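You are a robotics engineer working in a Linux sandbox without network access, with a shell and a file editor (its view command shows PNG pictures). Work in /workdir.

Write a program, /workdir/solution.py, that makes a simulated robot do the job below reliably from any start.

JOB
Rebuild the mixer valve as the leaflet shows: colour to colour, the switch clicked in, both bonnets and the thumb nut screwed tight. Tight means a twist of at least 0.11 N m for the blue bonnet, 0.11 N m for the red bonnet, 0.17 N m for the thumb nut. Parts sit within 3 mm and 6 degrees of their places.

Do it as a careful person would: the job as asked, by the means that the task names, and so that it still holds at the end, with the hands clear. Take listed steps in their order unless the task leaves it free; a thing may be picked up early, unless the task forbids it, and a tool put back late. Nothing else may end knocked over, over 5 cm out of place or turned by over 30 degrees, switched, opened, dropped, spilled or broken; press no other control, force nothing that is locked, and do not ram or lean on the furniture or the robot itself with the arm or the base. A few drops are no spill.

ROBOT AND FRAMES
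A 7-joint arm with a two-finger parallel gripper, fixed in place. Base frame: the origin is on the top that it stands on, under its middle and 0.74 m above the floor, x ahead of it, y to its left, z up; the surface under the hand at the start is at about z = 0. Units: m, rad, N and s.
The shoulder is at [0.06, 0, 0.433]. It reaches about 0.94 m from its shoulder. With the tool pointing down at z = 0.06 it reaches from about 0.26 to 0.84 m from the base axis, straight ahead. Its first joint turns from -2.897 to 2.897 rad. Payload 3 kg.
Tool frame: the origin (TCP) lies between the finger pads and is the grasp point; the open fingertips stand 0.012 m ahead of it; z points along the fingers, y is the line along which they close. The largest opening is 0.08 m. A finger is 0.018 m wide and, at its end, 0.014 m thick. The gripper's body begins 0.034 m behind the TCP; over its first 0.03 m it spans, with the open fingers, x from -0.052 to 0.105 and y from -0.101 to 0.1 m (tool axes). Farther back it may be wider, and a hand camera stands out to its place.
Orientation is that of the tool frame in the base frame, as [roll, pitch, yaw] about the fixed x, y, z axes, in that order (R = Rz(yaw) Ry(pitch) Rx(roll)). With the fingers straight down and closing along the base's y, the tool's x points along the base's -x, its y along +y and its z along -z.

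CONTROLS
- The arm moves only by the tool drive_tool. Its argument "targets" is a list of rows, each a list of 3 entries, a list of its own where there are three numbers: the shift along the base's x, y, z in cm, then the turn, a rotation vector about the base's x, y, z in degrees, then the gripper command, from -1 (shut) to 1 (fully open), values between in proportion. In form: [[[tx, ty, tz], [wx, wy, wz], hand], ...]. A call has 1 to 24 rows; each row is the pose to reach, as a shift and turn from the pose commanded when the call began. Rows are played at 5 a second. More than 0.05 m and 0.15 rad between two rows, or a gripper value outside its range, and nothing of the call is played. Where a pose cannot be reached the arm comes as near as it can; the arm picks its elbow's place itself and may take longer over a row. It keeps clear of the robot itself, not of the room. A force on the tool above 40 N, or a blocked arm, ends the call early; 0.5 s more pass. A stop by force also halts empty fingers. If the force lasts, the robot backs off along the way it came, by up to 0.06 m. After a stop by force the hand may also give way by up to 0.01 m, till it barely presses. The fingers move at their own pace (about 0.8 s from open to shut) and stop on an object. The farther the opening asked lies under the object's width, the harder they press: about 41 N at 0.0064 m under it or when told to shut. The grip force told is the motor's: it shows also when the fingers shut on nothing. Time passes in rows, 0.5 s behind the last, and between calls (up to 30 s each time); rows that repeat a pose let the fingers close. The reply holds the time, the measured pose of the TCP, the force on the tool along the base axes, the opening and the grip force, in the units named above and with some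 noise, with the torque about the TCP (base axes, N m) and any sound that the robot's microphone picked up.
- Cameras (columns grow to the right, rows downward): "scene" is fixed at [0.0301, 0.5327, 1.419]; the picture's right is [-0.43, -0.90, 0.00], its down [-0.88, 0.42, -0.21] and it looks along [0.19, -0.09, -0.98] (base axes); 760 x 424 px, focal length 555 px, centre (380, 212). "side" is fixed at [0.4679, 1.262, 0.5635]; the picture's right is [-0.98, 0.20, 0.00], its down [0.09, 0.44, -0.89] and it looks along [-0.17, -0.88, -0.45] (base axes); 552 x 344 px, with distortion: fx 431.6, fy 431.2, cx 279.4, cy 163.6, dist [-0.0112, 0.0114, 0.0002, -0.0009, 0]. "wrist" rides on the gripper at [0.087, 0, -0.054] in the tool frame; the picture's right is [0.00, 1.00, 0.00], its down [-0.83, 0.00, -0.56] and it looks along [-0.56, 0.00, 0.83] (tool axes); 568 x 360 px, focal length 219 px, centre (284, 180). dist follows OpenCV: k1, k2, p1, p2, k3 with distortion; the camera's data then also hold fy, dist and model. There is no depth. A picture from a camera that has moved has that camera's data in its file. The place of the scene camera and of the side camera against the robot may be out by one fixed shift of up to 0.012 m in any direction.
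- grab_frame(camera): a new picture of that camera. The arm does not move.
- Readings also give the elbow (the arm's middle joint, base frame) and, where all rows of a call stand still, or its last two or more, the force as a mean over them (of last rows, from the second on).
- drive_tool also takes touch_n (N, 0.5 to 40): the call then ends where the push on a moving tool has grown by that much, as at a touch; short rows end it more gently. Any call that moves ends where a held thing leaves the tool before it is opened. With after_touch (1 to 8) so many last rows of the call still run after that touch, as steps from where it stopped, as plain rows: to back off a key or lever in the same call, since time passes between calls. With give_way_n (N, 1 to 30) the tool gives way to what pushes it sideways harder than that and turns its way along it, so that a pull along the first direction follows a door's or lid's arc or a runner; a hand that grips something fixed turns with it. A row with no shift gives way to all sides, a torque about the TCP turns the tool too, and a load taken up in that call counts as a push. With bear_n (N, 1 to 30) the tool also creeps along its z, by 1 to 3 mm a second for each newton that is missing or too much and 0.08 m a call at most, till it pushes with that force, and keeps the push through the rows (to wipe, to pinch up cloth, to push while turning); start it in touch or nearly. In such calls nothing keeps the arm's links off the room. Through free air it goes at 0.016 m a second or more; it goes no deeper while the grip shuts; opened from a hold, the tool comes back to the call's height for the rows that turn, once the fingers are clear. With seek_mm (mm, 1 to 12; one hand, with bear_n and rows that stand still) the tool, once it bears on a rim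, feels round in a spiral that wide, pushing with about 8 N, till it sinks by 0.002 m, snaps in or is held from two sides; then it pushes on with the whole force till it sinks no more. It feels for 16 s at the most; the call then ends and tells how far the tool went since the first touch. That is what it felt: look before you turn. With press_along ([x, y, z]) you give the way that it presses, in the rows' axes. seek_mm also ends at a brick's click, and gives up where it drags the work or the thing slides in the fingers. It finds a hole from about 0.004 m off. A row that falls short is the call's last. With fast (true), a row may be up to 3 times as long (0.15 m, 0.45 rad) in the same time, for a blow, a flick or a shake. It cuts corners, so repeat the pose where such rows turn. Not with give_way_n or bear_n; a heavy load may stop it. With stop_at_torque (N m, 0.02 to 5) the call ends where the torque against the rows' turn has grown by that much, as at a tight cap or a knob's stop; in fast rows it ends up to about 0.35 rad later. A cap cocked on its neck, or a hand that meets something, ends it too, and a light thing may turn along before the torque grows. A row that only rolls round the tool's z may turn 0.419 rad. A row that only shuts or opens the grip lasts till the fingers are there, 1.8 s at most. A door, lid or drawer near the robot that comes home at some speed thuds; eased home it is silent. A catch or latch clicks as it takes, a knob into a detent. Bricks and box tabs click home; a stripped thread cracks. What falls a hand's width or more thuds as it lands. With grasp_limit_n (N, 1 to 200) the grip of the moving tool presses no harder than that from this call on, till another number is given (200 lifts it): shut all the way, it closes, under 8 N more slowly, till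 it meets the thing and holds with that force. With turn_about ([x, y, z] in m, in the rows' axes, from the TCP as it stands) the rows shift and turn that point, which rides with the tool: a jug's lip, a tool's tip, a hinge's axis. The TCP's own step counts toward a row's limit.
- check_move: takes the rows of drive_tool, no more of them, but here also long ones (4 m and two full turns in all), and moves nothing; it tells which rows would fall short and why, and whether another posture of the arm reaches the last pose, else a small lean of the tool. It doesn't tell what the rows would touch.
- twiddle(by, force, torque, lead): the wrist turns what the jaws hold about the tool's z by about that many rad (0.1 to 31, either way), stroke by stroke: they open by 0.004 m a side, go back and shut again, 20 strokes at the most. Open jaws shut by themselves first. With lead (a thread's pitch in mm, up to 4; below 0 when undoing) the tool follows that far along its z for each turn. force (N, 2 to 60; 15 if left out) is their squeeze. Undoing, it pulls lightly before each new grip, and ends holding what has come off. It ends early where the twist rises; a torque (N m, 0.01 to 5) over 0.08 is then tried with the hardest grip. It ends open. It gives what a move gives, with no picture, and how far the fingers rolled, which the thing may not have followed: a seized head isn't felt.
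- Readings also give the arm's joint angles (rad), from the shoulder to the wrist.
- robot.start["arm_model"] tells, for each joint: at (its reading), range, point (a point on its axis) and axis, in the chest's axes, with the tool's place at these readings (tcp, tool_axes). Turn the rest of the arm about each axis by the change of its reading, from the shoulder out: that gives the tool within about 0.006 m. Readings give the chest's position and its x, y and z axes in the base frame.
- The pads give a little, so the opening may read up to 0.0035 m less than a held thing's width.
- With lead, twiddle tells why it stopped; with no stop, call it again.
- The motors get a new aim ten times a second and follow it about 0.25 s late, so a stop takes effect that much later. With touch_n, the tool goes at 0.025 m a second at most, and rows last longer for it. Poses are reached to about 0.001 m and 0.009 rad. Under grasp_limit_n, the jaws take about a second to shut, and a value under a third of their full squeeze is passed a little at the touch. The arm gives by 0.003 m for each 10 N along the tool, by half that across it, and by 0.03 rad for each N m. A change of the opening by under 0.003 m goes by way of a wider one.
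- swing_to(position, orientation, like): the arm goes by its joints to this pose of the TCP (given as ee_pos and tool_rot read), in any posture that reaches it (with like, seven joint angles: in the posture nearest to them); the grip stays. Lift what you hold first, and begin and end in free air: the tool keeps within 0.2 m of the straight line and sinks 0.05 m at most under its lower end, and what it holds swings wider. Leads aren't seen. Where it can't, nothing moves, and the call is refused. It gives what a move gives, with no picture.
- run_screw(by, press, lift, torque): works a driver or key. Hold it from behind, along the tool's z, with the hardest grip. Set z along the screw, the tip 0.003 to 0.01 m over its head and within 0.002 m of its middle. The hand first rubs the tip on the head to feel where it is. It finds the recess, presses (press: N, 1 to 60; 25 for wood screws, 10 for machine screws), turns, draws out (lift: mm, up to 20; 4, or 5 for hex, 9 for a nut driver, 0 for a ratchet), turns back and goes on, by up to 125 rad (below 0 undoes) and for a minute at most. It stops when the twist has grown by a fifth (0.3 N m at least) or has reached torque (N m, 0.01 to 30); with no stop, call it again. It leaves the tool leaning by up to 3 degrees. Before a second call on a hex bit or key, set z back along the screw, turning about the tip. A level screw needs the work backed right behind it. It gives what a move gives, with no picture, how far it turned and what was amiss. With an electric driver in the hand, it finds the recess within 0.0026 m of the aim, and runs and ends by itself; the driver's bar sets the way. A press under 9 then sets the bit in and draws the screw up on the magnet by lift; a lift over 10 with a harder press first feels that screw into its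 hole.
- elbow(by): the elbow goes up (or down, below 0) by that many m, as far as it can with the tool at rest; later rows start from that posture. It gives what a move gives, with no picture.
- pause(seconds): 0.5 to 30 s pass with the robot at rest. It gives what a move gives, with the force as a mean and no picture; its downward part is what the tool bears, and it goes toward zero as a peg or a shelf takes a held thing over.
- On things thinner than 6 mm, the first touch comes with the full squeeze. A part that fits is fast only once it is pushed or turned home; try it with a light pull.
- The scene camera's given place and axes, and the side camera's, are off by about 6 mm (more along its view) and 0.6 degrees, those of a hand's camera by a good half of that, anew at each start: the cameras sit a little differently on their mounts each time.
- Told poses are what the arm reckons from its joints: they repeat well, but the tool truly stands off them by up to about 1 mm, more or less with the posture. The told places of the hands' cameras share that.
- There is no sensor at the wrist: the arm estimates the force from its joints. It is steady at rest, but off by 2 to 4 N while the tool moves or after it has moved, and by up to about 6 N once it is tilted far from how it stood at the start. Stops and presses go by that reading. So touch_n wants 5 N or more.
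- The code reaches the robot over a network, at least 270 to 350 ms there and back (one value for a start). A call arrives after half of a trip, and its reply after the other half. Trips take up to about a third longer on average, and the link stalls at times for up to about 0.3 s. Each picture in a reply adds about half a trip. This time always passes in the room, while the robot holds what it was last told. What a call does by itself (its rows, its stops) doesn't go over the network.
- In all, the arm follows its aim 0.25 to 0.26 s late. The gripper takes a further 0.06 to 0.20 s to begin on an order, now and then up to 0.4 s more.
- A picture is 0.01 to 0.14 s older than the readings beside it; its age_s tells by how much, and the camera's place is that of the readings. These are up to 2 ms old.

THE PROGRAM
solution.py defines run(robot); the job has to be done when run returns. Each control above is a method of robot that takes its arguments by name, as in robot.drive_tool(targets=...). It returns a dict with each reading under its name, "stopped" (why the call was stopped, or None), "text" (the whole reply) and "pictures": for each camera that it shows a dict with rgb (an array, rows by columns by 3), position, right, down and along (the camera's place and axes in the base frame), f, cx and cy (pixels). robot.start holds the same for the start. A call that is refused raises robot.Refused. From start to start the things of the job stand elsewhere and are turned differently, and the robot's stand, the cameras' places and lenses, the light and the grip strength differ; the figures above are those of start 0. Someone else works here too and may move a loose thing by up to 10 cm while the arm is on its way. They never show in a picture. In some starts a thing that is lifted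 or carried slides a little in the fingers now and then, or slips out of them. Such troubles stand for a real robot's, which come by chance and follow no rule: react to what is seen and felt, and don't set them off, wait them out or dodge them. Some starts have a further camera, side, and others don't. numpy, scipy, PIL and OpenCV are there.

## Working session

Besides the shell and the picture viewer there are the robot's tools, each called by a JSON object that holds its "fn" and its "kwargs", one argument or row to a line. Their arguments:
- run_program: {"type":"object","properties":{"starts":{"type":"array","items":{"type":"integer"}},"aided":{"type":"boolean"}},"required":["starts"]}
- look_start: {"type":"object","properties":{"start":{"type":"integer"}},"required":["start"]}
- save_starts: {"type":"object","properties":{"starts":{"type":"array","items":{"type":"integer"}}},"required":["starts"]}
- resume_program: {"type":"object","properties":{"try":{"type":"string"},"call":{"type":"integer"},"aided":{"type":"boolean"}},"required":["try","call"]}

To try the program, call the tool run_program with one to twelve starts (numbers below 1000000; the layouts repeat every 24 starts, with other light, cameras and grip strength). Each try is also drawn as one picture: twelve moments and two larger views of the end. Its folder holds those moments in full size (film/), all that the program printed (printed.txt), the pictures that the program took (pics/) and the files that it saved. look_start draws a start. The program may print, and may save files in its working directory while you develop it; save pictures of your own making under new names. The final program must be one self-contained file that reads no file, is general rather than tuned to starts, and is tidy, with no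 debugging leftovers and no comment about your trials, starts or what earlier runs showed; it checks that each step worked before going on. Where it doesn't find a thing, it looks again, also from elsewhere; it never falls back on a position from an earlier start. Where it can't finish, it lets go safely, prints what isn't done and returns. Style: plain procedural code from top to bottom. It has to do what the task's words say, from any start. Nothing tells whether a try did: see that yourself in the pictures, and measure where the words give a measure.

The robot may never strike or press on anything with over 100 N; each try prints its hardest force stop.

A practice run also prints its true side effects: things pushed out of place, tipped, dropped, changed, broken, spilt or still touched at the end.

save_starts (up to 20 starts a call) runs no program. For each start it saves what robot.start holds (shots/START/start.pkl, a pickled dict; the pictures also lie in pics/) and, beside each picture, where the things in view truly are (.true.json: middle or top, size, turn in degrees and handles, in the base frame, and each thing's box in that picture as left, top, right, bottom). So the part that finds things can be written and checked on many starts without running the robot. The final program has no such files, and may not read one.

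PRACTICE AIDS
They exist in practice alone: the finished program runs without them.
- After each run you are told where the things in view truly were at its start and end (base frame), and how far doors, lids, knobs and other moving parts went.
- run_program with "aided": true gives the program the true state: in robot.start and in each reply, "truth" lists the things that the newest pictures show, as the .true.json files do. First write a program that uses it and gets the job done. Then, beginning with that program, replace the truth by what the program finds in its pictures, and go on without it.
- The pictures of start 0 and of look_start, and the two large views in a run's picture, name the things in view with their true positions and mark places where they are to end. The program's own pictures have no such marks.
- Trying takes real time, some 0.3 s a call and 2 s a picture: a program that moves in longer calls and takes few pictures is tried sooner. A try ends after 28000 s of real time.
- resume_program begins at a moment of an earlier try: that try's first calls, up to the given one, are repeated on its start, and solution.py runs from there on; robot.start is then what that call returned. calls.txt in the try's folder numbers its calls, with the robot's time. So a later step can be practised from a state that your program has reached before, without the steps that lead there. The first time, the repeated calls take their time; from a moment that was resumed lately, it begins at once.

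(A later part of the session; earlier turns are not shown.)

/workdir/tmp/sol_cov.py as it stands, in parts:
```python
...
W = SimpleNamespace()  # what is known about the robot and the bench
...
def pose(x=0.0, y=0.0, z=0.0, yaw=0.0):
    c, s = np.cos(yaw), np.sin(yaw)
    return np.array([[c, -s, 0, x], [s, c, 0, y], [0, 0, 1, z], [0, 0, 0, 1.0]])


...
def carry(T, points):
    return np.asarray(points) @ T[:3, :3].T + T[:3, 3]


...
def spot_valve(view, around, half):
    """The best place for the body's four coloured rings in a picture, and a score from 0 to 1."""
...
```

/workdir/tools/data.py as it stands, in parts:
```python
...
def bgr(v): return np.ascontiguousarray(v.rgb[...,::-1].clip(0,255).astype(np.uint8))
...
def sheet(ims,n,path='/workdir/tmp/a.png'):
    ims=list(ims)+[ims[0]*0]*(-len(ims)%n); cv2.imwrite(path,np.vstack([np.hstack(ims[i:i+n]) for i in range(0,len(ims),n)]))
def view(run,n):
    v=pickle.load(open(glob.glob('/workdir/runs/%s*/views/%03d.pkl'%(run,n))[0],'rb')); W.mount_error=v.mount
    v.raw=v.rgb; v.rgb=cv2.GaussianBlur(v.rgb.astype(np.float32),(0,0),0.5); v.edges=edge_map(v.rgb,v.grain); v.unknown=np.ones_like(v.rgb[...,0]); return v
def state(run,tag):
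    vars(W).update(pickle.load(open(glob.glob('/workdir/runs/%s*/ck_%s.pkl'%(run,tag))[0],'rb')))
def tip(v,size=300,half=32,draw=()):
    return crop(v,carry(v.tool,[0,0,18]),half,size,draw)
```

{"fn": "run_program", "kwargs": {
  "starts": [19,20,21,48,49,50,51,52],
  "aided": true
}}

```text
start 19: the program ran to its end; ended at 1248 s after 497 calls; force stops 0; side effects: none; picture: runs/027_start19/film.png
truly, at the start (base frame, m): ceramic sleeve middle [0.509, -0.373, 0.015], turned 109.0 degrees; white piston middle [0.551, -0.429, 0.009], turned 174.0 degrees; flow spring middle [0.587, -0.441, 0.009], turned 103.0 degrees; steel core middle [0.445, -0.464, 0.015], turned 133.0 degrees; brass tube middle [0.643, -0.434, 0.019], turned 131.0 degrees; blue coil middle [0.44, -0.37, 0.016], turned 137.0 degrees; ceramic sleeve middle [0.454, -0.151, 0.015], turned 119.0 degrees; white piston middle [0.161, -0.123, 0.009], turned 98.0 degrees; flow spring middle [0.324, -0.067, 0.009], turned 131.0 degrees; steel core middle [0.251, -0.294, 0.015], turned 102.0 degrees; brass tube middle [0.253, -0.083, 0.019], turned 159.0 degrees; red coil middle [0.182, -0.304, 0.016], turned 120.0 degrees; steel yoke middle [0.519, -0.525, 0.009], turned 139.0 degrees; cola tile middle [0.19, -0.098, 0.014], turned 148.0 degrees; blue bonnet middle [0.542, -0.302, 0.02], turned 141.0 degrees; red bonnet middle [0.358, -0.25, 0.02], turned 123.0 degrees
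truly, at the end (base frame, m): ceramic sleeve middle [0.417, -0.314, 0.105], turned 124.0 degrees; white piston middle [0.363, -0.321, 0.099], turned -171.0 degrees; flow spring middle [0.363, -0.321, 0.117], turned 148.0 degrees; steel core middle [0.32, -0.36, 0.105], turned 85.0 degrees; brass tube middle [0.32, -0.359, 0.117], turned 55.0 degrees; blue coil middle [0.349, -0.388, 0.114], turned 122.0 degrees; ceramic sleeve middle [0.363, -0.321, 0.105], turned 75.0 degrees; white piston middle [0.417, -0.314, 0.099], turned -127.0 degrees; flow spring middle [0.417, -0.315, 0.117], turned 58.0 degrees; steel core middle [0.348, -0.387, 0.105], turned 111.0 degrees; brass tube middle [0.348, -0.388, 0.117], turned 173.0 degrees; red coil middle [0.32, -0.359, 0.114], turned -165.0 degrees; steel yoke middle [0.334, -0.374, 0.126], turned 135.0 degrees; cola tile middle [0.428, -0.28, 0.104], turned -45.0 degrees; blue bonnet middle [0.417, -0.314, 0.113], turned 161.0 degrees; red bonnet middle [0.363, -0.32, 0.113], turned 113.0 degrees
done True

start 20: the program ran to its end; ended at 1481 s after 634 calls; force stops 0; side effects: none; picture: runs/027_start20/film.png
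truly, at the start (base frame, m): ceramic sleeve middle [0.444, 0.117, 0.015], turned -6.0 degrees; white piston middle [0.316, -0.09, 0.009], turned -12.0 degrees; flow spring middle [0.199, -0.045, 0.009], turned 2.0 degrees; steel core middle [0.254, 0.108, 0.015], turned 32.0 degrees; brass tube middle [0.265, 0.227, 0.019], turned 31.0 degrees; blue coil middle [0.395, 0.21, 0.016], turned -11.0 degrees; ceramic sleeve middle [0.67, 0.043, 0.015], turned 9.0 degrees; white piston middle [0.761, 0.022, 0.009], turned 2.0 degrees; flow spring middle [0.716, -0.013, 0.009], turned 0.0 degrees; steel core middle [0.73, 0.059, 0.015], turned 12.0 degrees; brass tube middle [0.79, 0.221, 0.019], turned -22.0 degrees; red coil middle [0.607, 0.199, 0.016], turned -17.0 degrees; steel yoke middle [0.277, 0.055, 0.009], turned -7.0 degrees; cola tile middle [0.755, 0.1, 0.014], turned -11.0 degrees; blue bonnet middle [0.371, 0.124, 0.02], turned -8.0 degrees; red bonnet middle [0.583, 0.114, 0.02], turned 14.0 degrees
truly, at the end (base frame, m): white piston middle [0.483, 0.079, 0.099], turned -16.0 degrees; flow spring middle [0.483, 0.078, 0.117], turned -26.0 degrees; steel core middle [0.481, 0.178, 0.105], turned 171.0 degrees; brass tube middle [0.521, 0.178, 0.117], turned -29.0 degrees; blue coil middle [0.481, 0.178, 0.114], turned -12.0 degrees; ceramic sleeve middle [0.482, 0.078, 0.105], turned 37.0 degrees; white piston middle [0.517, 0.12, 0.099], turned -32.0 degrees; flow spring middle [0.518, 0.119, 0.117], turned 30.0 degrees; steel core middle [0.52, 0.177, 0.105], turned 101.0 degrees; brass tube middle [0.481, 0.178, 0.117], turned 68.0 degrees; red coil middle [0.521, 0.178, 0.114], turned 13.0 degrees; steel yoke middle [0.501, 0.177, 0.126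], turned 0.0 degrees; cola tile middle [0.501, 0.045, 0.104], turned -180.0 degrees; blue bonnet middle [0.483, 0.078, 0.113], turned -4.0 degrees; red bonnet middle [0.517, 0.12, 0.113], turned 49.0 degrees; thumb nut middle [0.5, 0.178, 0.142], turned 84.0 degrees
Trouble: the sleeve is no longer where it was
Trouble: the spring is no longer where it was
Trouble: the core slipped out of the fingers
Trouble: the yoke is not free for the fingers
done True

start 21: the program ran to its end; ended at 1251 s after 587 calls; force stops 6, the hardest at 40 N; side effects: none; picture: runs/027_start21/film.png
truly, at the start (base frame, m): ceramic sleeve middle [0.256, -0.536, 0.015], turned 126.0 degrees; white piston middle [0.284, -0.629, 0.009], turned 79.0 degrees; flow spring middle [0.183, -0.733, 0.009], turned 60.0 degrees; steel core middle [0.224, -0.643, 0.015], turned 56.0 degrees; brass tube middle [0.325, -0.624, 0.019], turned 61.0 degrees; blue coil middle [0.097, -0.501, 0.016], turned 54.0 degrees; ceramic sleeve middle [0.353, -0.354, 0.015], turned 119.0 degrees; white piston middle [0.276, -0.279, 0.009], turned 124.0 degrees; flow spring middle [0.234, -0.103, 0.009], turned 80.0 degrees; steel core middle [0.263, -0.144, 0.015], turned 63.0 degrees; brass tube middle [0.146, -0.23, 0.019], turned 114.0 degrees; red coil middle [0.23, -0.328, 0.016], turned 62.0 degrees; steel yoke middle [0.138, -0.65, 0.009], turned 83.0 degrees; cola tile middle [0.202, -0.183, 0.014], turned 105.0 degrees; blue bonnet middle [0.161, -0.522, 0.02], turned 61.0 degrees; red bonnet middle [0.13, -0.284, 0.02], turned 78.0 degrees
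truly, at the end (base frame, m): ceramic sleeve middle [0.222, -0.417, 0.105], turned 155.0 degrees; white piston middle [0.223, -0.417, 0.099], turned 48.0 degrees; flow spring middle [0.18, -0.382, 0.117], turned 91.0 degrees; steel core middle [0.122, -0.381, 0.105], turned -33.0 degrees; brass tube middle [0.122, -0.38, 0.117], turned -27.0 degrees; blue coil middle [0.122, -0.42, 0.114], turned -36.0 degrees; ceramic sleeve middle [0.18, -0.383, 0.105], turned 119.0 degrees; white piston middle [0.179, -0.383, 0.099], turned 122.0 degrees; flow spring middle [0.222, -0.418, 0.117], turned -101.0 degrees; steel core middle [0.122, -0.42, 0.105], turned 63.0 degrees; brass tube middle [0.122, -0.42, 0.117], turned 84.0 degrees; red coil middle [0.122, -0.38, 0.114], turned 62.0 degrees; steel yoke middle [0.122, -0.401, 0.127], turned 90.0 degrees; cola tile middle [0.202, -0.183, 0.014], turned 105.0 degrees; blue bonnet middle [0.222, -0.417, 0.113], turned 95.0 degrees; red bonnet middle [0.18, -0.383, 0.113], turned 54.0 degrees
dead end the nut does not screw tight

start 48: the program ran to its end; ended at 1692 s after 714 calls; force stops 0; side effects: none; picture: runs/027_start48/film.png
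truly, at the start (base frame, m): ceramic sleeve middle [0.301, 0.427, 0.015], turned -117.0 degrees; white piston middle [0.533, 0.554, 0.009], turned -100.0 degrees; flow spring middle [0.543, 0.612, 0.009], turned -104.0 degrees; steel core middle [0.519, 0.367, 0.015], turned -145.0 degrees; brass tube middle [0.625, 0.456, 0.019], turned -106.0 degrees; blue coil middle [0.519, 0.29, 0.016], turned -161.0 degrees; ceramic sleeve middle [0.238, 0.389, 0.015], turned -104.0 degrees; white piston middle [0.165, 0.292, 0.009], turned -166.0 degrees; flow spring middle [0.059, 0.28, 0.009], turned -160.0 degrees; steel core middle [0.193, 0.382, 0.015], turned -135.0 degrees; brass tube middle [0.153, 0.21, 0.019], turned -132.0 degrees; red coil middle [0.478, 0.203, 0.016], turned -158.0 degrees; steel yoke middle [0.629, 0.377, 0.009], turned -145.0 degrees; cola tile middle [0.284, 0.05, 0.014], turned -133.0 degrees; blue bonnet middle [0.434, 0.453, 0.02], turned -151.0 degrees; red bonnet middle [0.298, 0.201, 0.02], turned -102.0 degrees
truly, at the end (base frame, m): ceramic sleeve middle [0.35, 0.381, 0.105], turned -105.0 degrees; white piston middle [0.35, 0.381, 0.099], turned -19.0 degrees; flow spring middle [0.35, 0.381, 0.117], turned -116.0 degrees; steel core middle [0.395, 0.285, 0.105], turned -159.0 degrees; brass tube middle [0.396, 0.284, 0.117], turned -90.0 degrees; blue coil middle [0.422, 0.312, 0.114], turned -85.0 degrees; ceramic sleeve middle [0.356, 0.327, 0.105], turned -118.0 degrees; white piston middle [0.355, 0.327, 0.099], turned -150.0 degrees; flow spring middle [0.356, 0.327, 0.117], turned 126.0 degrees; steel core middle [0.423, 0.312, 0.105], turned -147.0 degrees; brass tube middle [0.422, 0.312, 0.117], turned -116.0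 degrees; red coil middle [0.396, 0.285, 0.114], turned -113.0 degrees; steel yoke middle [0.409, 0.299, 0.126], turned -134.0 degrees; cola tile middle [0.315, 0.393, 0.104], turned 45.0 degrees; blue bonnet middle [0.35, 0.381, 0.113], turned -130.0 degrees; red bonnet middle [0.356, 0.327, 0.113], turned -108.0 degrees
Trouble: the nut slipped out of the fingers
Trouble: the nut slipped out of the fingers
done True

start 49: the program ran to its end; ended at 1333 s after 541 calls; force stops 0; side effects: none; picture: runs/027_start49/film.png
truly, at the start (base frame, m): ceramic sleeve middle [0.675, -0.418, 0.015], turned 167.0 degrees; white piston middle [0.731, -0.357, 0.009], turned 116.0 degrees; flow spring middle [0.692, -0.363, 0.009], turned 175.0 degrees; steel core middle [0.652, -0.448, 0.015], turned 115.0 degrees; brass tube middle [0.809, -0.401, 0.019], turned 124.0 degrees; blue coil middle [0.455, -0.446, 0.016], turned 162.0 degrees; ceramic sleeve middle [0.58, -0.139, 0.015], turned 106.0 degrees; white piston middle [0.325, -0.152, 0.009], turned 108.0 degrees; flow spring middle [0.264, -0.048, 0.009], turned 169.0 degrees; steel core middle [0.336, -0.068, 0.015], turned 124.0 degrees; brass tube middle [0.423, -0.089, 0.019], turned 102.0 degrees; red coil middle [0.464, -0.193, 0.016], turned 162.0 degrees; steel yoke middle [0.607, -0.492, 0.009], turned 117.0 degrees; cola tile middle [0.193, -0.072, 0.014], turned 109.0 degrees; blue bonnet middle [0.654, -0.254, 0.02], turned 99.0 degrees; red bonnet middle [0.381, -0.175, 0.02], turned 104.0 degrees
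truly, at the end (base frame, m): ceramic sleeve middle [0.523, -0.279, 0.105], turned 121.0 degrees; white piston middle [0.523, -0.279, 0.099], turned 42.0 degrees; flow spring middle [0.47, -0.285, 0.117], turned 130.0 degrees; steel core middle [0.454, -0.351, 0.105], turned 158.0 degrees; brass tube middle [0.454, -0.351, 0.117], turned -72.0 degrees; blue coil middle [0.454, -0.351, 0.114], turned 28.0 degrees; ceramic sleeve middle [0.469, -0.285, 0.105], turned 91.0 degrees; white piston middle [0.469, -0.285, 0.099], turned 122.0 degrees; flow spring middle [0.523, -0.279, 0.117], turned 153.0 degrees; steel core middle [0.426, -0.324, 0.105], turned 47.0 degrees; brass tube middle [0.427, -0.324, 0.117], turned 57.0 degrees; red coil middle [0.427, -0.324, 0.114], turned 146.0 degrees; steel yoke middle [0.441, -0.338, 0.126], turned 135.0 degrees; cola tile middle [0.534, -0.244, 0.104], turned -45.0 degrees; blue bonnet middle [0.523, -0.279, 0.113], turned 89.0 degrees; red bonnet middle [0.469, -0.285, 0.113], turned 91.0 degrees
Trouble: the valve body is not to be seen from above
Trouble: the red coil was not between the fingers
done True

start 50: the program ran to its end; ended at 1308 s after 535 calls; force stops 0; side effects: none; picture: runs/027_start50/film.png
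truly, at the start (base frame, m): ceramic sleeve middle [0.678, 0.286, 0.015], turned 156.0 degrees; white piston middle [0.669, 0.249, 0.009], turned -141.0 degrees; flow spring middle [0.715, 0.267, 0.009], turned 156.0 degrees; steel core middle [0.606, 0.325, 0.015], turned 142.0 degrees; brass tube middle [0.795, 0.257, 0.019], turned -168.0 degrees; blue coil middle [0.649, 0.134, 0.016], turned -163.0 degrees; ceramic sleeve middle [0.295, 0.164, 0.015], turned -168.0 degrees; white piston middle [0.203, 0.187, 0.009], turned -161.0 degrees; flow spring middle [0.146, 0.286, 0.009], turned -153.0 degrees; steel core middle [0.307, 0.219, 0.015], turned -157.0 degrees; brass tube middle [0.203, 0.236, 0.019], turned -151.0 degrees; red coil middle [0.447, 0.189, 0.016], turned 164.0 degrees; steel yoke middle [0.756, 0.122, 0.009], turned 169.0 degrees; cola tile middle [0.298, 0.019, 0.014], turned 149.0 degrees; blue bonnet middle [0.594, 0.267, 0.02], turned -165.0 degrees; red bonnet middle [0.487, 0.338, 0.02], turned -173.0 degrees
truly, at the end (base frame, m): ceramic sleeve middle [0.483, 0.18, 0.105], turned 178.0 degrees; white piston middle [0.483, 0.18, 0.099], turned -118.0 degrees; steel core middle [0.481, 0.122, 0.105], turned 80.0 degrees; brass tube middle [0.481, 0.122, 0.117], turned -77.0 degrees; blue coil middle [0.521, 0.122, 0.114], turned -133.0 degrees; ceramic sleeve middle [0.517, 0.222, 0.105], turned 128.0 degrees; white piston middle [0.517, 0.222, 0.099], turned 144.0 degrees; flow spring middle [0.484, 0.18, 0.117], turned 178.0 degrees; steel core middle [0.52, 0.122, 0.105], turned 168.0 degrees; brass tube middle [0.521, 0.122, 0.117], turned 147.0 degrees; red coil middle [0.482, 0.122, 0.114], turned 73.0 degrees; steel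 yoke middle [0.501, 0.122, 0.126], turned -180.0 degrees; cola tile middle [0.5, 0.255, 0.104], turned 0.0 degrees; blue bonnet middle [0.517, 0.222, 0.113], turned 167.0 degrees; red bonnet middle [0.483, 0.18, 0.113], turned 157.0 degrees; thumb nut middle [0.5, 0.122, 0.142], turned -104.0 degrees
Trouble: the switch was not between the fingers
done True

start 51: the program ran to its end; ended at 1284 s after 530 calls; force stops 0; side effects: none; picture: runs/027_start51/film.png
truly, at the start (base frame, m): ceramic sleeve middle [0.692, 0.142, 0.015], turned -146.0 degrees; white piston middle [0.648, 0.164, 0.009], turned -172.0 degrees; flow spring middle [0.812, 0.093, 0.009], turned -143.0 degrees; steel core middle [0.714, 0.234, 0.015], turned 166.0 degrees; brass tube middle [0.738, 0.049, 0.019], turned 172.0 degrees; blue coil middle [0.69, -0.001, 0.016], turned 177.0 degrees; ceramic sleeve middle [0.432, 0.188, 0.015], turned 160.0 degrees; white piston middle [0.288, 0.141, 0.009], turned -171.0 degrees; flow spring middle [0.205, 0.248, 0.009], turned 153.0 degrees; steel core middle [0.313, -0.003, 0.015], turned -158.0 degrees; brass tube middle [0.176, 0.062, 0.019], turned -144.0 degrees; red coil middle [0.41, 0.137, 0.016], turned -150.0 degrees; steel yoke middle [0.747, -0.081, 0.009], turned 169.0 degrees; cola tile middle [0.275, -0.043, 0.014], turned 150.0 degrees; blue bonnet middle [0.652, 0.085, 0.02], turned -165.0 degrees; red bonnet middle [0.318, 0.094, 0.02], turned 149.0 degrees
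truly, at the end (base frame, m): ceramic sleeve middle [0.517, 0.122, 0.105], turned -146.0 degrees; white piston middle [0.482, 0.079, 0.099], turned -141.0 degrees; flow spring middle [0.517, 0.122, 0.117], turned -173.0 degrees; steel core middle [0.481, 0.022, 0.105], turned 167.0 degrees; brass tube middle [0.481, 0.022, 0.117], turned 141.0 degrees; blue coil middle [0.519, 0.022, 0.114], turned -152.0 degrees; ceramic sleeve middle [0.483, 0.08, 0.105], turned 97.0 degrees; white piston middle [0.517, 0.122, 0.099], turned 129.0 degrees; flow spring middle [0.483, 0.079, 0.117], turned 92.0 degrees; steel core middle [0.52, 0.022, 0.105], turned 81.0 degrees; brass tube middle [0.519, 0.022, 0.117], turned -176.0 degrees; red coil middle [0.481, 0.022, 0.114], turned -90.0 degrees; steel yoke middle [0.5, 0.023, 0.126], turned -180.0 degrees; cola tile middle [0.501, 0.155, 0.104], turned 0.0 degrees; blue bonnet middle [0.517, 0.122, 0.113], turned -130.0 degrees; red bonnet middle [0.483, 0.08, 0.113], turned 118.0 degrees
Trouble: the red bonnet is no longer where it was
done True

start 52: the program ran to its end; ended at 1293 s after 522 calls; force stops 0; side effects: none; picture: runs/027_start52/film.png
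truly, at the start (base frame, m): ceramic sleeve middle [0.506, 0.17, 0.015], turned -179.0 degrees; white piston middle [0.614, 0.341, 0.009], turned 171.0 degrees; flow spring middle [0.744, 0.283, 0.009], turned 163.0 degrees; steel core middle [0.555, 0.25, 0.015], turned -146.0 degrees; brass tube middle [0.707, 0.335, 0.019], turned -160.0 degrees; blue coil middle [0.525, 0.091, 0.016], turned 148.0 degrees; ceramic sleeve middle [0.312, 0.323, 0.015], turned -173.0 degrees; white piston middle [0.232, 0.257, 0.009], turned 168.0 degrees; flow spring middle [0.077, 0.317, 0.009], turned 158.0 degrees; steel core middle [0.158, 0.068, 0.015], turned 161.0 degrees; brass tube middle [0.216, 0.297, 0.019], turned 178.0 degrees; red coil middle [0.319, 0.207, 0.016], turned 172.0 degrees; steel yoke middle [0.659, 0.123, 0.009], turned -157.0 degrees; cola tile middle [0.215, 0.215, 0.014], turned -157.0 degrees; blue bonnet middle [0.458, 0.298, 0.02], turned 146.0 degrees; red bonnet middle [0.359, 0.295, 0.02], turned -170.0 degrees
truly, at the end (base frame, m): ceramic sleeve middle [0.382, 0.18, 0.105], turned 151.0 degrees; white piston middle [0.382, 0.18, 0.099], turned 109.0 degrees; flow spring middle [0.418, 0.222, 0.117], turned 102.0 degrees; steel core middle [0.381, 0.123, 0.105], turned 124.0 degrees; brass tube middle [0.42, 0.122, 0.117], turned -101.0 degrees; blue coil middle [0.42, 0.122, 0.114], turned 148.0 degrees; ceramic sleeve middle [0.417, 0.222, 0.105], turned -174.0 degrees; white piston middle [0.417, 0.223, 0.099], turned 170.0 degrees; flow spring middle [0.382, 0.18, 0.117], turned 131.0 degrees; steel core middle [0.42, 0.122, 0.105], turned -142.0 degrees; brass tube middle [0.381, 0.123, 0.117], turned 147.0 degrees; red coil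 middle [0.382, 0.123, 0.114], turned 173.0 degrees; steel yoke middle [0.401, 0.123, 0.126], turned -180.0 degrees; cola tile middle [0.401, 0.255, 0.104], turned 0.0 degrees; blue bonnet middle [0.417, 0.222, 0.113], turned 118.0 degrees; red bonnet middle [0.383, 0.18, 0.113], turned 166.0 degrees
done True
```

```bash
cd /workdir; cat tmp/t35.out; grep -n "STEP 16" -A70 runs/027_start21/dev.txt | cut -c1-200 | head -70
```

```text
tube 0 0
-20 S 8.8   #     #     #     #     #   S 9.8
-75 S 8.7 S 8.8 S 7.8   -   S 3.6 S 8.1 S 8.0
-125 S 9.8 S 8.1 S 8.0   #   S 7.6 S 9.5 S 8.1
-165 U 6.0 S 8.6 S 8.9 S 7.9 S 8.8 S 8.0 U 7.1
tube 2 0
-20 S 5.8   #     #     #     #     #   S 5.8
-75 S 7.3 S 5.8 S 4.5   -     -   S 5.8 U 5.8
-125 S 5.8 S 5.8 S 5.2   -   S 5.3 S 5.1 S 5.8
-165 S 6.5 S 5.8 S 5.8 S 4.2 S 5.6 U 5.6 U 5.8
tube 2 1.5707963267948966
-20 S 4.2   #     #     #     #     #   S 3.6
-75 S 4.3 S 5.8   -     -     -   S 5.8 S 3.6
-125 S 5.8 S 5.7 S 5.5 S 2.7 S 5.8 S 5.7 S 5.8
-165 S 5.8 S 5.8 S 5.8 S 5.8 S 5.8 S 5.8 S 7.0
spring 0 0
-20 S 7.9   #     #     #     #     #   S 7.4
-75 S 7.9 S 5.6 S 2.1   -     -   S 5.8 S 7.6
-125 S 7.9 S 5.7 S 4.6 S 1.5 S 5.8 S 5.7 S 6.9
-165 U 6.0 S 7.9 S 8.2 S 7.6 S 7.4 S 8.6 U 7.1
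308:[443 985] == STEP 16 nut
309-[446 990]   there nut [ 0.46  0.63 -0.01] match 0.72 doubt 5.5
310-[449 995]   between [-0.02  0.04  0.49] z 0.02 match 0.63
311-[450 997]   shut 24.2 33.4 [ 0.2 -1.1 -0.5]
312-[451 997]   in hand [-0.22 -0.34  0.03] match 0.54 foot [-0.19 -0.34 16.03] axis [-0.25  0.  ]
313-[451 997]   plans [(0, 11.2, 10.2), (9, 10.0, 10.2), (1, 11.0, 10.2), (11, 11.0, 10.2)]
314-[451 997]   carry [ 81.  81.  81.  81.  81.  81.  81.  81.  81.  81.  81.  81.  81.  81.  81. 101. 101. 111. 171. 171. 176. 176. 176.]
315-[453 1006]   carried [-0.29 -0.3   0.62] [-0.39  0.01  0.34 -0.01 -0.22  0.02  0.16]
316-[454 1006]   in hand [-0.03 -0.06  0.1 ] match 0.55 foot [-0.22 -0.4  16.13] axis [-0.25  0.  ]
317-[454 1006]   valve [-0.02 -0.44 -0.08  0.01] match 0.59
318-[456 1011]     ! None stopped in row 7: the force on the tool changed by as much a
319-[456 1011]   lower nut True [-0.24 -0.37 50.77] [-4.2  0.8 -1.2]
320-[457 1033]     ! None the grip shut on nothing
321-[459 1034]   twiddle the grip shu [0.48 0.73] down -0.04 turned 2.4 q7 0.24
322-[462 1041]   twist 0.31 False at 0.60 grip 25.7
323-[465 1046]     ! None stopped in row 1: the force on the tool passed its limit at 
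324-[466 1047]   twist 0.25 False at 0.60 grip 25.8
325-[470 1054]   twist 0.21 False at 0.61 grip 25.6
326-[473 1062]     ! None the jaws are shut, and hold nothing
327-[475 1063]   twiddle the jaws are [-0.02 -0.05] down 0.15 turned 2.4 q7 -0.42
328-[478 1068]   twist 0.31 False at 0.60 grip 25.9
329-[481 1073]     ! None stopped in row 1: the force on the tool passed its limit at 
330-[482 1075]   twist 0.25 False at 0.60 grip 25.7
331-[486 1081]   twist 0.21 False at 0.60 grip 25.7
332-[489 1089]     ! None the jaws are shut, and hold nothing
333-[491 1090]   twiddle the jaws are [-0.06  0.33] down 0.28 turned 2.4 q7 -0.51
334-[494 1095]   twist 0.31 False at 0.60 grip 26.0
335-[497 1100]     ! None stopped in row 1: the force on the tool passed its limit at 
336-[498 1102]   twist 0.25 False at 0.60 grip 25.3
337-[502 1109]   twist 0.21 False at 0.61 grip 25.6
338-[505 1116]     ! None the jaws are shut, and hold nothing
339-[507 1118]   twiddle the jaws are [-0.33  0.04] down 0.38 turned 2.4 q7 -0.51
340-[510 1123]   twist 0.31 False at 0.60 grip 25.9
341-[514 1129]   twist 0.25 False at 0.60 grip 26.3
342-[518 1136]   twist 0.21 False at 0.60 grip 25.8
343-[521 1143]     ! None the jaws are shut, and hold nothing
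344-[523 1145]   twiddle the jaws are [0.25 0.1 ] down 0.04 turned 2.4 q7 -0.52
345-[526 1150]   twist 0.31 False at 0.60 grip 25.6
346-[530 1156]   twist 0.25 False at 0.60 grip 25.5
347-[534 1163]   twist 0.21 False at 0.60 grip 25.6
348-[537 1169]     ! None the force on the tool passed its limit at 40 N (the readings
349-[539 1171]   twiddle the force on [ 0.23 -0.03] down 0.24 turned 2.4 q7 -0.53
350-[542 1176]   twist 0.31 False at 0.60 grip 25.4
351-[546 1183]   twist 0.25 False at 0.60 grip 25.1
352-[550 1189]   twist 0.21 False at 0.60 grip 25.4
353-[553 1197]     ! None the jaws are shut, and hold nothing
354-[555 1198]   twiddle the jaws are [ 0.59 -0.33] down -0.36 turned 2.4 q7 -0.50
355-[558 1203]   twist 0.31 False at 0.60 grip 25.9
356-[561 1208]     ! None stopped in row 1: the force on the tool passed its limit at 
357-[562 1210]   twist 0.25 False at 0.61 grip 26.1
358-[566 1217]   twist 0.21 False at 0.60 grip 25.5
359-[569 1223]     ! None the force on the tool passed its limit at 40 N (the readings
360-[571 1224]   twiddle the force on [-0.62  0.31] down 0.55 turned 2.4 q7 -0.52
361-[574 1229]   twist 0.31 False at 0.60 grip 26.0
362-[578 1236]   twist 0.25 False at 0.60 grip 25.4
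363-[582 1242]   twist 0.21 False at 0.61 grip 25.6
364-[584 1246] DEAD END the nut does not screw tight
```

```bash
cd /workdir && for s in 20 48 49 50 51; do echo == $s; grep -n "TROUBLE" -B4 -A2 runs/027_start$s/dev.txt | cut -c1-210; done
```

```text
== 20
2-[33 58] survey 16 ['spring'] (4.4, 'tile')
3-[63 137] survey 29 [] (11.8, 'spring')
4-[63 137] clear sleeve
5-[67 163]   there sleeve [ 0.19 -0.04 -0.  ] match 0.83 doubt 76.5
6:[67 163] TROUBLE the sleeve is no longer where it was
7-[87 193]   found [('sleeve', array([443.97, 116.12,   0.4 ]), array([0., 0., 1.]), 5.5)] knocked [] missing [] [(5.5, 'sleeve', array([444., 116.,   0.]), array([0., 0., 1.])), (38.7, 'sleeve', array([457., 1
8-[87 193] clear red bonnet
--
96-[197 399]   seat piston [ 0.06  0.19 -1.38 -0.92  0.29 -0.  ] match 0.69
97-[198 401]   truth [(array([-16.6, -98.8,   8.6]), 0), (array([ 17.3, -57.7,   8.6]), 0)]
98-[198 401] == STEP 5 spring
99-[201 405]   there spring [ 3.27 -1.89 -0.  ] match 0.31 doubt 69.5
100:[201 405] TROUBLE the spring is no longer where it was
101-[214 422]   found [('spring', array([715.45, -12.52,   0.08]), array([0., 0., 1.]), 4.8)] knocked [] missing [] [(4.8, 'spring', array([715., -13.,   0.]), array([0., 0., 1.])), (105.0, 'spring', array([ 64
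102-[217 429]   there spring [ 0.86 -0.34 -0.  ] match 0.57 doubt 18.8
--
217-[382 862]   plans [(8, 10.9, 10.8), (2, 10.5, 9.5), (9, 4.7, 7.5), (7, 4.7, 7.3)]
218-[382 862]   carry [ 98.  98.  98.  98.  98.  98.  98. 118. 178. 188. 188. 188. 188. 188. 188. 147.]
219-[383 866]     ! None stopped in row 13: the held thing left the tool; the command
220-[383 866]   slip at [  79.27 -108.74  -16.44] after 4.0 s
221:[383 866] TROUBLE the core slipped out of the fingers
222-[400 892]   found [('core', array([626.27,  -9.74,   5.72]), array([ 0.94, -0.35,  0.  ]), 2.9)] knocked [] missing [] [(2.9, 'core', array([626., -10.,   6.]), array([ 0.94, -0.35,  0.  ])), (3.2, 'core', 
223-[400 892] restage core [(5.5, 5.5, array([-0.09,  1.02,  0.01,  1.38,  0.14,  1.27, -2.94]), array([-0.48,  0.18, -0.86]), array([-0.,  0.,  1.]))]
--
307-[509 1095] == STEP 15 yoke
308-[509 1095] restage yoke [(8.5, 8.4, array([ 0.32,  0.46,  0.2 ,  2.78,  1.79, -0.02, -1.16]), array([-0.11,  0.01, -0.99]), array([0., 0., 1.]))]
309-[513 1105]   there yoke [ 0.41 -0.08 -0.03] match 0.63 doubt 0.9
310-[515 1109]     ! None stopped in row 5: the force on the tool changed by as much a
311:[515 1109] TROUBLE the yoke is not free for the fingers
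312-[532 1136]   found [('yoke', array([326.81,  92.23,   0.19]), array([0., 0., 1.]), 0.2)] knocked [] missing [] [(0.2, 'yoke', array([327.,  92.,   0.]), array([0., 0., 1.])), (0.4, 'yoke', array([327.,  93.
313-[535 1143]   there yoke [-0.43  0.75 -0.  ] match 0.63 doubt 3.9
== 48
342-[477 1079]   plans [(2, 9.9, 10.7), (1, 10.9, 10.7), (0, 11.1, 10.7), (11, 10.9, 10.6)]
343-[477 1079]   carry [ 81.  81.  81.  91. 111. 121. 121. 121. 141. 171. 171. 181. 181. 181. 176.]
344-[478 1084]     ! None stopped in row 13: the held thing left the tool; the command
345-[478 1084]   slip at [-84.62 -55.98  20.16] after 4.5 s
346:[478 1084] TROUBLE the nut slipped out of the fingers
347-[498 1118]   found [('nut', array([468.4 , 455.54,  14.13]), array([ 0.,  0., -1.]), 0.4)] knocked [] missing [] [(0.4, 'nut', array([468., 456.,  14.]), array([ 0.,  0., -1.])), (1.2, 'nut', array([468., 4
348-[498 1118] restage nut [(5.9, 6.9, array([ 0.65,  0.9 ,  0.05,  1.67,  0.61,  0.89, -2.41]), array([-0.45,  0.26, -0.86]), array([ 0.87, -0.5 , -0.  ]))]
--
362-[551 1221]   shut 23.7 26.6 [ 0.  -0.8  1.5]
363-[552 1221]   in hand [-0.84  0.32 -0.01] match 0.61 foot [-9.93  0.31 14.67] axis [85.73  0.  ]
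364-[552 1221]   carry [81. 81. 81. 72. 72. 72. 72. 72. 72. 72. 72. 72. 72. 71. 71. 71. 70. 69. 56.]
365-[554 1229]   slip at [-169.25  -51.67  -50.89] after 8.0 s
366:[554 1229] TROUBLE the nut slipped out of the fingers
367-[567 1249]   found [('nut', array([469.27, 513.14,  13.99]), array([ 0.,  0., -1.]), 1.8)] knocked [] missing [] [(1.8, 'nut', array([469., 513.,  14.]), array([ 0.,  0., -1.])), (1.8, 'nut', array([469., 5
368-[567 1249] restage nut [(5.8, 6.6, array([ 0.71,  0.88,  0.09,  1.75,  0.92,  0.58, -2.13]), array([-0.26,  0.45, -0.86]), array([ 0.5 , -0.87, -0.  ]))]
== 49
1:[2 5] TROUBLE the valve body is not to be seen from above
2-[19 31] valve [ 439.4  -338.39   89.93] 135.0 [-3.81  3.44 -0.47 -0.01  0.01  0.64] [-4.26  4.67 -3.38  0.2   0.02  0.46] 0.6609638923844663
3-[35 56] survey 15 ['nut'] (8.4, 'piston')
--
5-[64 129] clear red coil
6-[67 149]   there red coil [-0.22 -0.1   0.01] match 0.68 doubt 6.9
7-[70 154]   between [ 0.74  0.38 -0.25] z -0.14 match 0.41
8-[71 156]   shut 0.0 29.2 [ 1.8 -0.4 -0.2]
9:[72 157] TROUBLE the red coil was not between the fingers
10-[90 186]   found [('red coil', array([ 506.52, -120.86,    0.27]), array([0., 0., 1.]), 1.1)] knocked [] missing [] [(1.1, 'red coil', array([ 507., -121.,    0.]), array([0., 0., 1.])), (34.4, 'red coil', a
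11-[90 186] == STEP 0 switch
== 50
12-[46 107] restage switch [(12.0, 9.1, array([ 0.17,  0.42, -0.04,  2.8 , -1.75,  0.08,  0.74]), array([-0.05, -0.1 , -0.99]), array([0., 0., 1.]))]
13-[50 115]   there switch [ 0.17  0.65 -0.01] match 0.85 doubt 1.6
14-[53 120]   between [-0.18 -0.39 -0.49] z 0.60 match 0.53
15-[54 122]   shut 0.0 25.1 [-0.5 -0.5  0.8]
16:[55 124] TROUBLE the switch was not between the fingers
17-[71 147]   found [('switch', array([224.8 , 141.36,   0.51]), array([0., 0., 1.]), 0.4)] knocked [] missing [] [(0.4, 'switch', array([225., 141.,   1.]), array([0., 0., 1.])), (6.3, 'switch', array([225., 1
18-[71 147] restage switch [(8.8, 6.8, array([ 0.72,  0.4 , -0.16,  2.81,  1.19,  0.55, -0.17]), array([-0.44,  0.23, -0.87]), array([0., 0., 1.]))]
== 51
131-[191 360]   truth [(array([-16.8, -99.5,  27.1]), 0), (array([ 17.5, -56.7,  27.1]), 0)]
132-[191 360] == STEP 7 red bonnet
133-[191 360] restage red bonnet [(9.3, 9.1, array([ 0.3 ,  0.34,  0.02,  2.71,  0.08,  0.53, -3.11]), array([-0.42, -0.09, -0.9 ]), array([0., 0., 1.]))]
134-[195 367]   there red bonnet [ 2.42 -2.98  0.  ] match 0.11 doubt 138.5
135:[195 367] TROUBLE the red bonnet is no longer where it was
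136-[211 392]   found [('red bonnet', array([332.61, 159.91,  -0.72]), array([0., 0., 1.]), 0.2)] knocked [] missing [] [(0.2, 'red bonnet', array([333., 160.,  -1.]), array([0., 0., 1.])), (0.2, 'red bonnet', 
137-[214 398]   there red bonnet [ 0.06 -0.49 -0.02] match 0.55 doubt 5.5
```

```bash
cd /workdir && python3 - <<'EOF'
import sys; sys.path.insert(0,'/workdir/tools')
from data import *
ims=[]
for run,ns in (('027_start49',(67,70)),('027_start50',(50,53)),('027_start21',(454,459,475,523))):
    for n in ns:
        v=view(run,n); ims.append(tip(v,330,60)); print(run,n,[(t['name'],t['centre'],t['tilt']) for t in v.truth or [] if any(k in t['name'] for k in ('red coil','switch','nut'))],v.tool[:3,3])
sheet(ims,4)
EOF
sed -n 455,460p runs/027_start21/calls.txt
```

```text
027_start49 67 [('red coil', [0.464, -0.193, 0.016], 0)] [ 461.33 -181.07   95.29]
027_start49 70 [('red coil', [0.507, -0.12, 0.016], 0)] [ 463.02 -192.26   30.59]
027_start50 50 [('red coil', [0.381, 0.347, 0.016], 0), ('thumb nut', [0.875, 0.154, 0.007], 0)] [279.17  93.64  86.21]
027_start50 53 [('red coil', [0.381, 0.347, 0.016], 0), ('thumb nut', [0.875, 0.154, 0.007], 0)] [278.77  93.53  20.8 ]
027_start21 454 [('red coil', [0.122, -0.38, 0.114], 0)] [ 122.   -399.52  176.62]
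027_start21 459 [('red coil', [0.122, -0.38, 0.114], 0)] [ 122.57 -399.17  156.9 ]
027_start21 475 [('red coil', [0.122, -0.38, 0.114], 0)] [ 122.08 -399.96  156.71]
027_start21 523 [('red coil', [0.122, -0.38, 0.114], 0)] [ 122.35 -399.81  156.82]
455 1008.4 s drive_tool
456 1010.7 s drive_tool
457 1032.9 s twiddle
458 1034.3 s drive_tool
459 1034.7 s grab_frame
460 1036.9 s drive_tool
```

View /workdir/tmp/a.png

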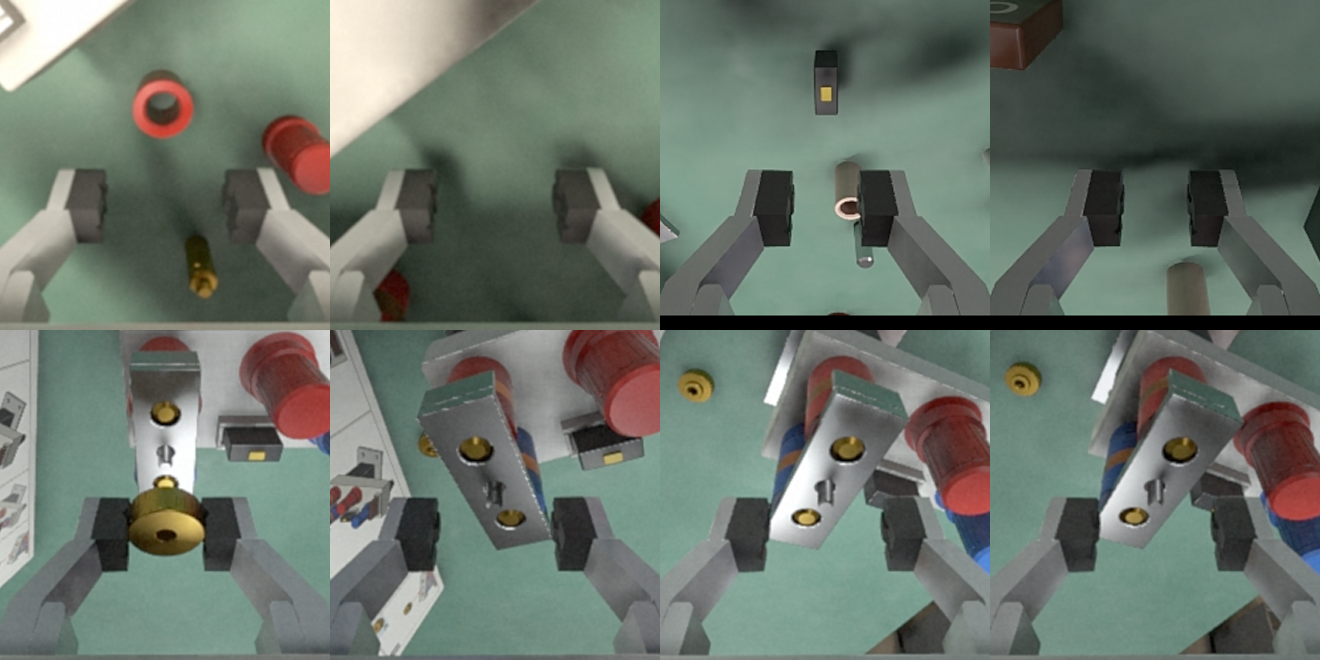

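```bash
cd /workdir && for d in runs/02[4-7]*; do grep -A2 "lower nut" $d/dev.txt | grep -v "!" | cut -c1-100 | tr '\n' ' '; grep -A12 "STEP 16" $d/dev.txt | grep shut| head -1 | cut -c1-40 | tr '\n' ' '; echo $d; done | grep nut; cat tools/rec.py; ls runs/027_start21 runs/027_start21/pics | head -30
```

```text
[420 935]   lower nut True [ 0.23  0.34 51.42] [-0.6  0.8  0.6] [422 951]   twiddle False [0.06 0.06] down 0.47 [-0.9  0.5  0.3] 38.199999999999996 turned 2.5 q7 1. [425 994]   twiddle False [ 0.11 -0.25] down 1.44 [-1.   0.2  0.7] 38.199999999999996 turned 12.5 q7 [402 902]   shut 23.8 37.5 [ 0.   0.3 -0 runs/024_start13
[405 946]   lower nut True [-0.18  0.01 50.71] [ 1.4 -1.6  0.2] [407 954]   twiddle False [ 0.09 -1.01] down 0.49 [-1.4 -0.5  0.5] 37.699999999999996 turned 2.5 q7  [410 998]   twiddle False [ 0.21 -0.64] down 1.62 [ 2.6 -1.6  0.4] 37.900000000000006 turned 12.5 q7 [400 936]   shut 23.599999999999998 39.9 runs/024_start14
[497 1085]   lower nut True [ 0.7   0.2  51.02] [2.3 0.9 0.7] [499 1093]   twiddle False [-0.83  1.36] down 0.32 [ 1.1 -0.1  1.2] 38.3 turned 2.5 q7 0.07 [502 1136]   twiddle False [-0.64  1.59] down 1.54 [1.2 0.5 0.7] 38.3 turned 12.5 q7 0.62 [478 1050]   shut 23.8 33.4 [ 0.6  0.6 - runs/024_start15
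[425 915]   lower nut True [ 0.03  0.06 50.96] [ 2.8 -1.9  0. ] [427 923]   twiddle False [-0.19 -0.18] down 0.35 [ 0.3  1.2 -0.7] 37.8 turned 2.5 q7 0.51 [430 967]   twiddle False [-0.63 -0.16] down 1.55 [-0.4  1.  -1.1] 37.8 turned 12.5 q7 0.97 [405 879]   shut 23.5 43.4 [1.5 0.7 0.3] runs/024_start16
[426 925]   lower nut True [ 0.43 -0.2  50.82] [-3.   1.5 -0.6] [429 934]   twiddle None [ 1.17 -0.35] down 0.15 turned 2.5 q7 2.08 [433 984]   twiddle None [ 0.69 -0.36] down 2.04 turned 12.5 q7 0.38 [421 915]   shut 23.599999999999998 43.5 runs/026_start17
[447 1013]   lower nut True [ 0.14  0.26 50.01] [-0.5 -0.3  1.1] [450 1030]   twiddle None [0.07 0.49] down -0.83 turned 2.5 q7 1.73 [454 1077]   twiddle None [0.06 0.42] down 0.37 turned 12.5 q7 0.39 [441 1000]   shut 24.2 25.9 [-0.2  0.3   runs/026_start18
[455 985]   lower nut True [ 0.24 -0.55 50.89] [ 0.1 -0.2  1. ] [458 994]   twiddle None [-0.76  0.02] down 0.40 turned 2.5 q7 2.06 [462 1041]   twiddle None [-0.76  0.7 ] down 2.07 turned 12.5 q7 0.34 [450 975]   shut 24.2 25.0 [ 0.9 -0.5  0 runs/026_start22
[441 984]   lower nut True [-0.3  -0.47 50.44] [ 2.2 -0.6  0.9] [444 994]   twiddle None [-0.32 -1.29] down 1.22 turned 2.5 q7 1.67 [448 1040]   twiddle None [-0.19 -0.98] down 2.04 turned 12.5 q7 0.39 [423 949]   shut 23.8 24.0 [-1.  -0.8 -1 runs/026_start23
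[428 953]   lower nut True [ 0.69  0.41 51.58] [-0.9  0.1  2.3] [431 962]   twiddle None [0.32 0.39] down 0.02 turned 2.5 q7 -0.04 [435 1008]   twiddle None [ 0.71 -0.04] down 1.43 turned 12.5 q7 0.07 [408 916]   shut 23.599999999999998 44.4 runs/027_start19
[578 1227]   lower nut True [ 0.27  0.14 50.94] [-0.3  3.3  1.1] [581 1245]   twiddle None [ 0.59 -0.04] down 0.30 turned 2.5 q7 0.35 [585 1289]   twiddle None [0.52 0.25] down 2.74 turned 12.5 q7 0.22 [556 1182]   shut 24.1 25.0 [-0.2  2.5   runs/027_start20
[456 1011]   lower nut True [-0.24 -0.37 50.77] [-4.2  0.8 -1.2] [459 1034]   twiddle the grip shu [0.48 0.73] down -0.04 turned 2.4 q7 0.24 [450 997]   shut 24.2 33.4 [ 0.2 -1.1 -0 runs/027_start21
[645 1404]   lower nut True [-0.13  0.19 51.59] [-0.1  0.   0.7] [648 1413]   twiddle None [0.61 0.87] down 0.95 turned 2.5 q7 -0.56 [652 1456]   twiddle None [0.12 0.13] down 2.01 turned 12.5 q7 0.09 [463 1054]   shut 24.2 27.2 [-0.4 -0.2   runs/027_start48
[472 1036]   lower nut True [ 0.95  0.05 51.75] [-1.8  0.7  1.3] [475 1046]   twiddle None [0.54 0.52] down 0.76 turned 2.5 q7 0.83 [479 1092]   twiddle None [0.03 0.46] down 2.10 turned 12.5 q7 0.19 [453 1000]   shut 23.8 38.1 [-0.8  0.2   runs/027_start49
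[465 1025]   lower nut True [-0.77  0.42 50.43] [-2.2 -0.9 -0.2] [468 1035]   twiddle None [1.72 0.14] down -1.43 turned 2.5 q7 0.50 [472 1081]   twiddle None [ 0.18 -0.48] down 2.69 turned 12.5 q7 0.21 [446 989]   shut 23.900000000000002 31.8 runs/027_start50
[461 996]   lower nut True [ 0.2   0.48 50.88] [-3.3 -3.   2.2] [464 1006]   twiddle None [-0.02 -0.8 ] down 0.41 turned 2.5 q7 1.64 [468 1056]   twiddle None [ 0.04 -0.25] down 2.66 turned 12.5 q7 0.36 [441 959]   shut 23.8 44.5 [-1.8 -1.   1 runs/027_start51
[451 1001]   lower nut True [ 0.54 -0.89 50.55] [ 0.  -1.9  1.1] [454 1018]   twiddle None [0.78 0.2 ] down 0.48 turned 2.5 q7 1.69 [458 1065]   twiddle None [ 0.47 -0.08] down 2.42 turned 12.5 q7 0.28 [445 989]   shut 24.0 25.1 [ 1.2 -1.3  0 runs/027_start52
import time,pickle
class Rec:
    """dev wrapper: logs calls and truth"""
    def __init__(s,robot):
        s.r=robot; s.start=robot.start; s.Refused=robot.Refused; s.log=[]; s.truth=[robot.start.get('truth')]; s.t0=time.time(); s.n=0; s.verbose=False
    def saw(s,W,reply):
        import numpy as np,os
        os.makedirs('views',exist_ok=True); v=slim(W.view); v.rgb=np.asarray(reply['pictures']['wrist']['rgb'],np.uint8); v.truth=reply.get('truth')
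        v.held=W.held and W.held.name; v.grip=getattr(W,'grip',None); v.mount=W.mount_error
        pickle.dump(v,open('views/%03d.pkl'%s.n,'wb'))
    def __getattr__(s,name):
        f=getattr(s.r,name)
        def call(**kw):
            t=time.time(); s.n+=1; r=f(**kw)
            if name=='grab_frame': s.truth.append(r.get('truth'))
            s.log.append((name,kw,{k:v for k,v in r.items() if k!='pictures'},time.time()-t))
            if s.verbose and name!='grab_frame': print('   #%d'%s.n,name,{k:v for k,v in kw.items() if k not in('targets','like','position','orientation')},'|',r.get('stopped'),r.get('contact_force'),r.get('grip_width'))
            return r
        return call
def slim(v):
    import copy,numpy as np
    v=copy.copy(v); v.rgb=v.rgb.astype(np.float16); v.edges=None; v.unknown=None; return v
runs/027_start21:
calls.txt
ck_0.pkl
ck_1.pkl
ck_10.pkl
ck_11.pkl
ck_12.pkl
ck_13.pkl
ck_14.pkl
ck_15.pkl
ck_16.pkl
ck_2.pkl
ck_3.pkl
ck_4.pkl
ck_5.pkl
ck_6.pkl
ck_7.pkl
ck_8.pkl
ck_9.pkl
ck_s.pkl
ck_x.pkl
dev.txt
film
film.png
first_views.pkl
pics
printed.txt
solution.py
views
```

```bash
cd /workdir && head -8 runs/027_start49/calls.txt; python3 - <<'EOF'
import sys; sys.path.insert(0,'/workdir/tools')
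from data import *
state('027_start49','s')
ids=sorted(int(f.split('/')[-1][:-4]) for f in glob.glob('runs/027_start49/views/*.pkl'))[:2]; print(ids)
ims=[]
for n in ids:
    v=view('027_start49',n); ims.append(bgr(v)); T,s=spot_valve(v,carry(W.valve.pose,[0,-60,0]),160); print(n,v.tool[:3,3],T[:3,3],s,W.valve.pose[:3,3])
sheet(ims,2)
EOF
```

```text
1 4.8 s swing_to
2 5.1 s grab_frame
3 6.4 s drive_tool
4 7.5 s drive_tool
5 10.4 s drive_tool
6 12.7 s swing_to
7 13.0 s grab_frame
8 15.3 s swing_to
[2, 7]
2 [ 432.15 -335.9   357.08] [ 443.61 -337.76   90.  ] 0.0724429190158844 [ 439.4  -338.39   89.93]
7 [ 432.06 -335.8   356.78] [ 443.25 -338.11   90.  ] 0.31013035774230957 [ 439.4  -338.39   89.93]
```

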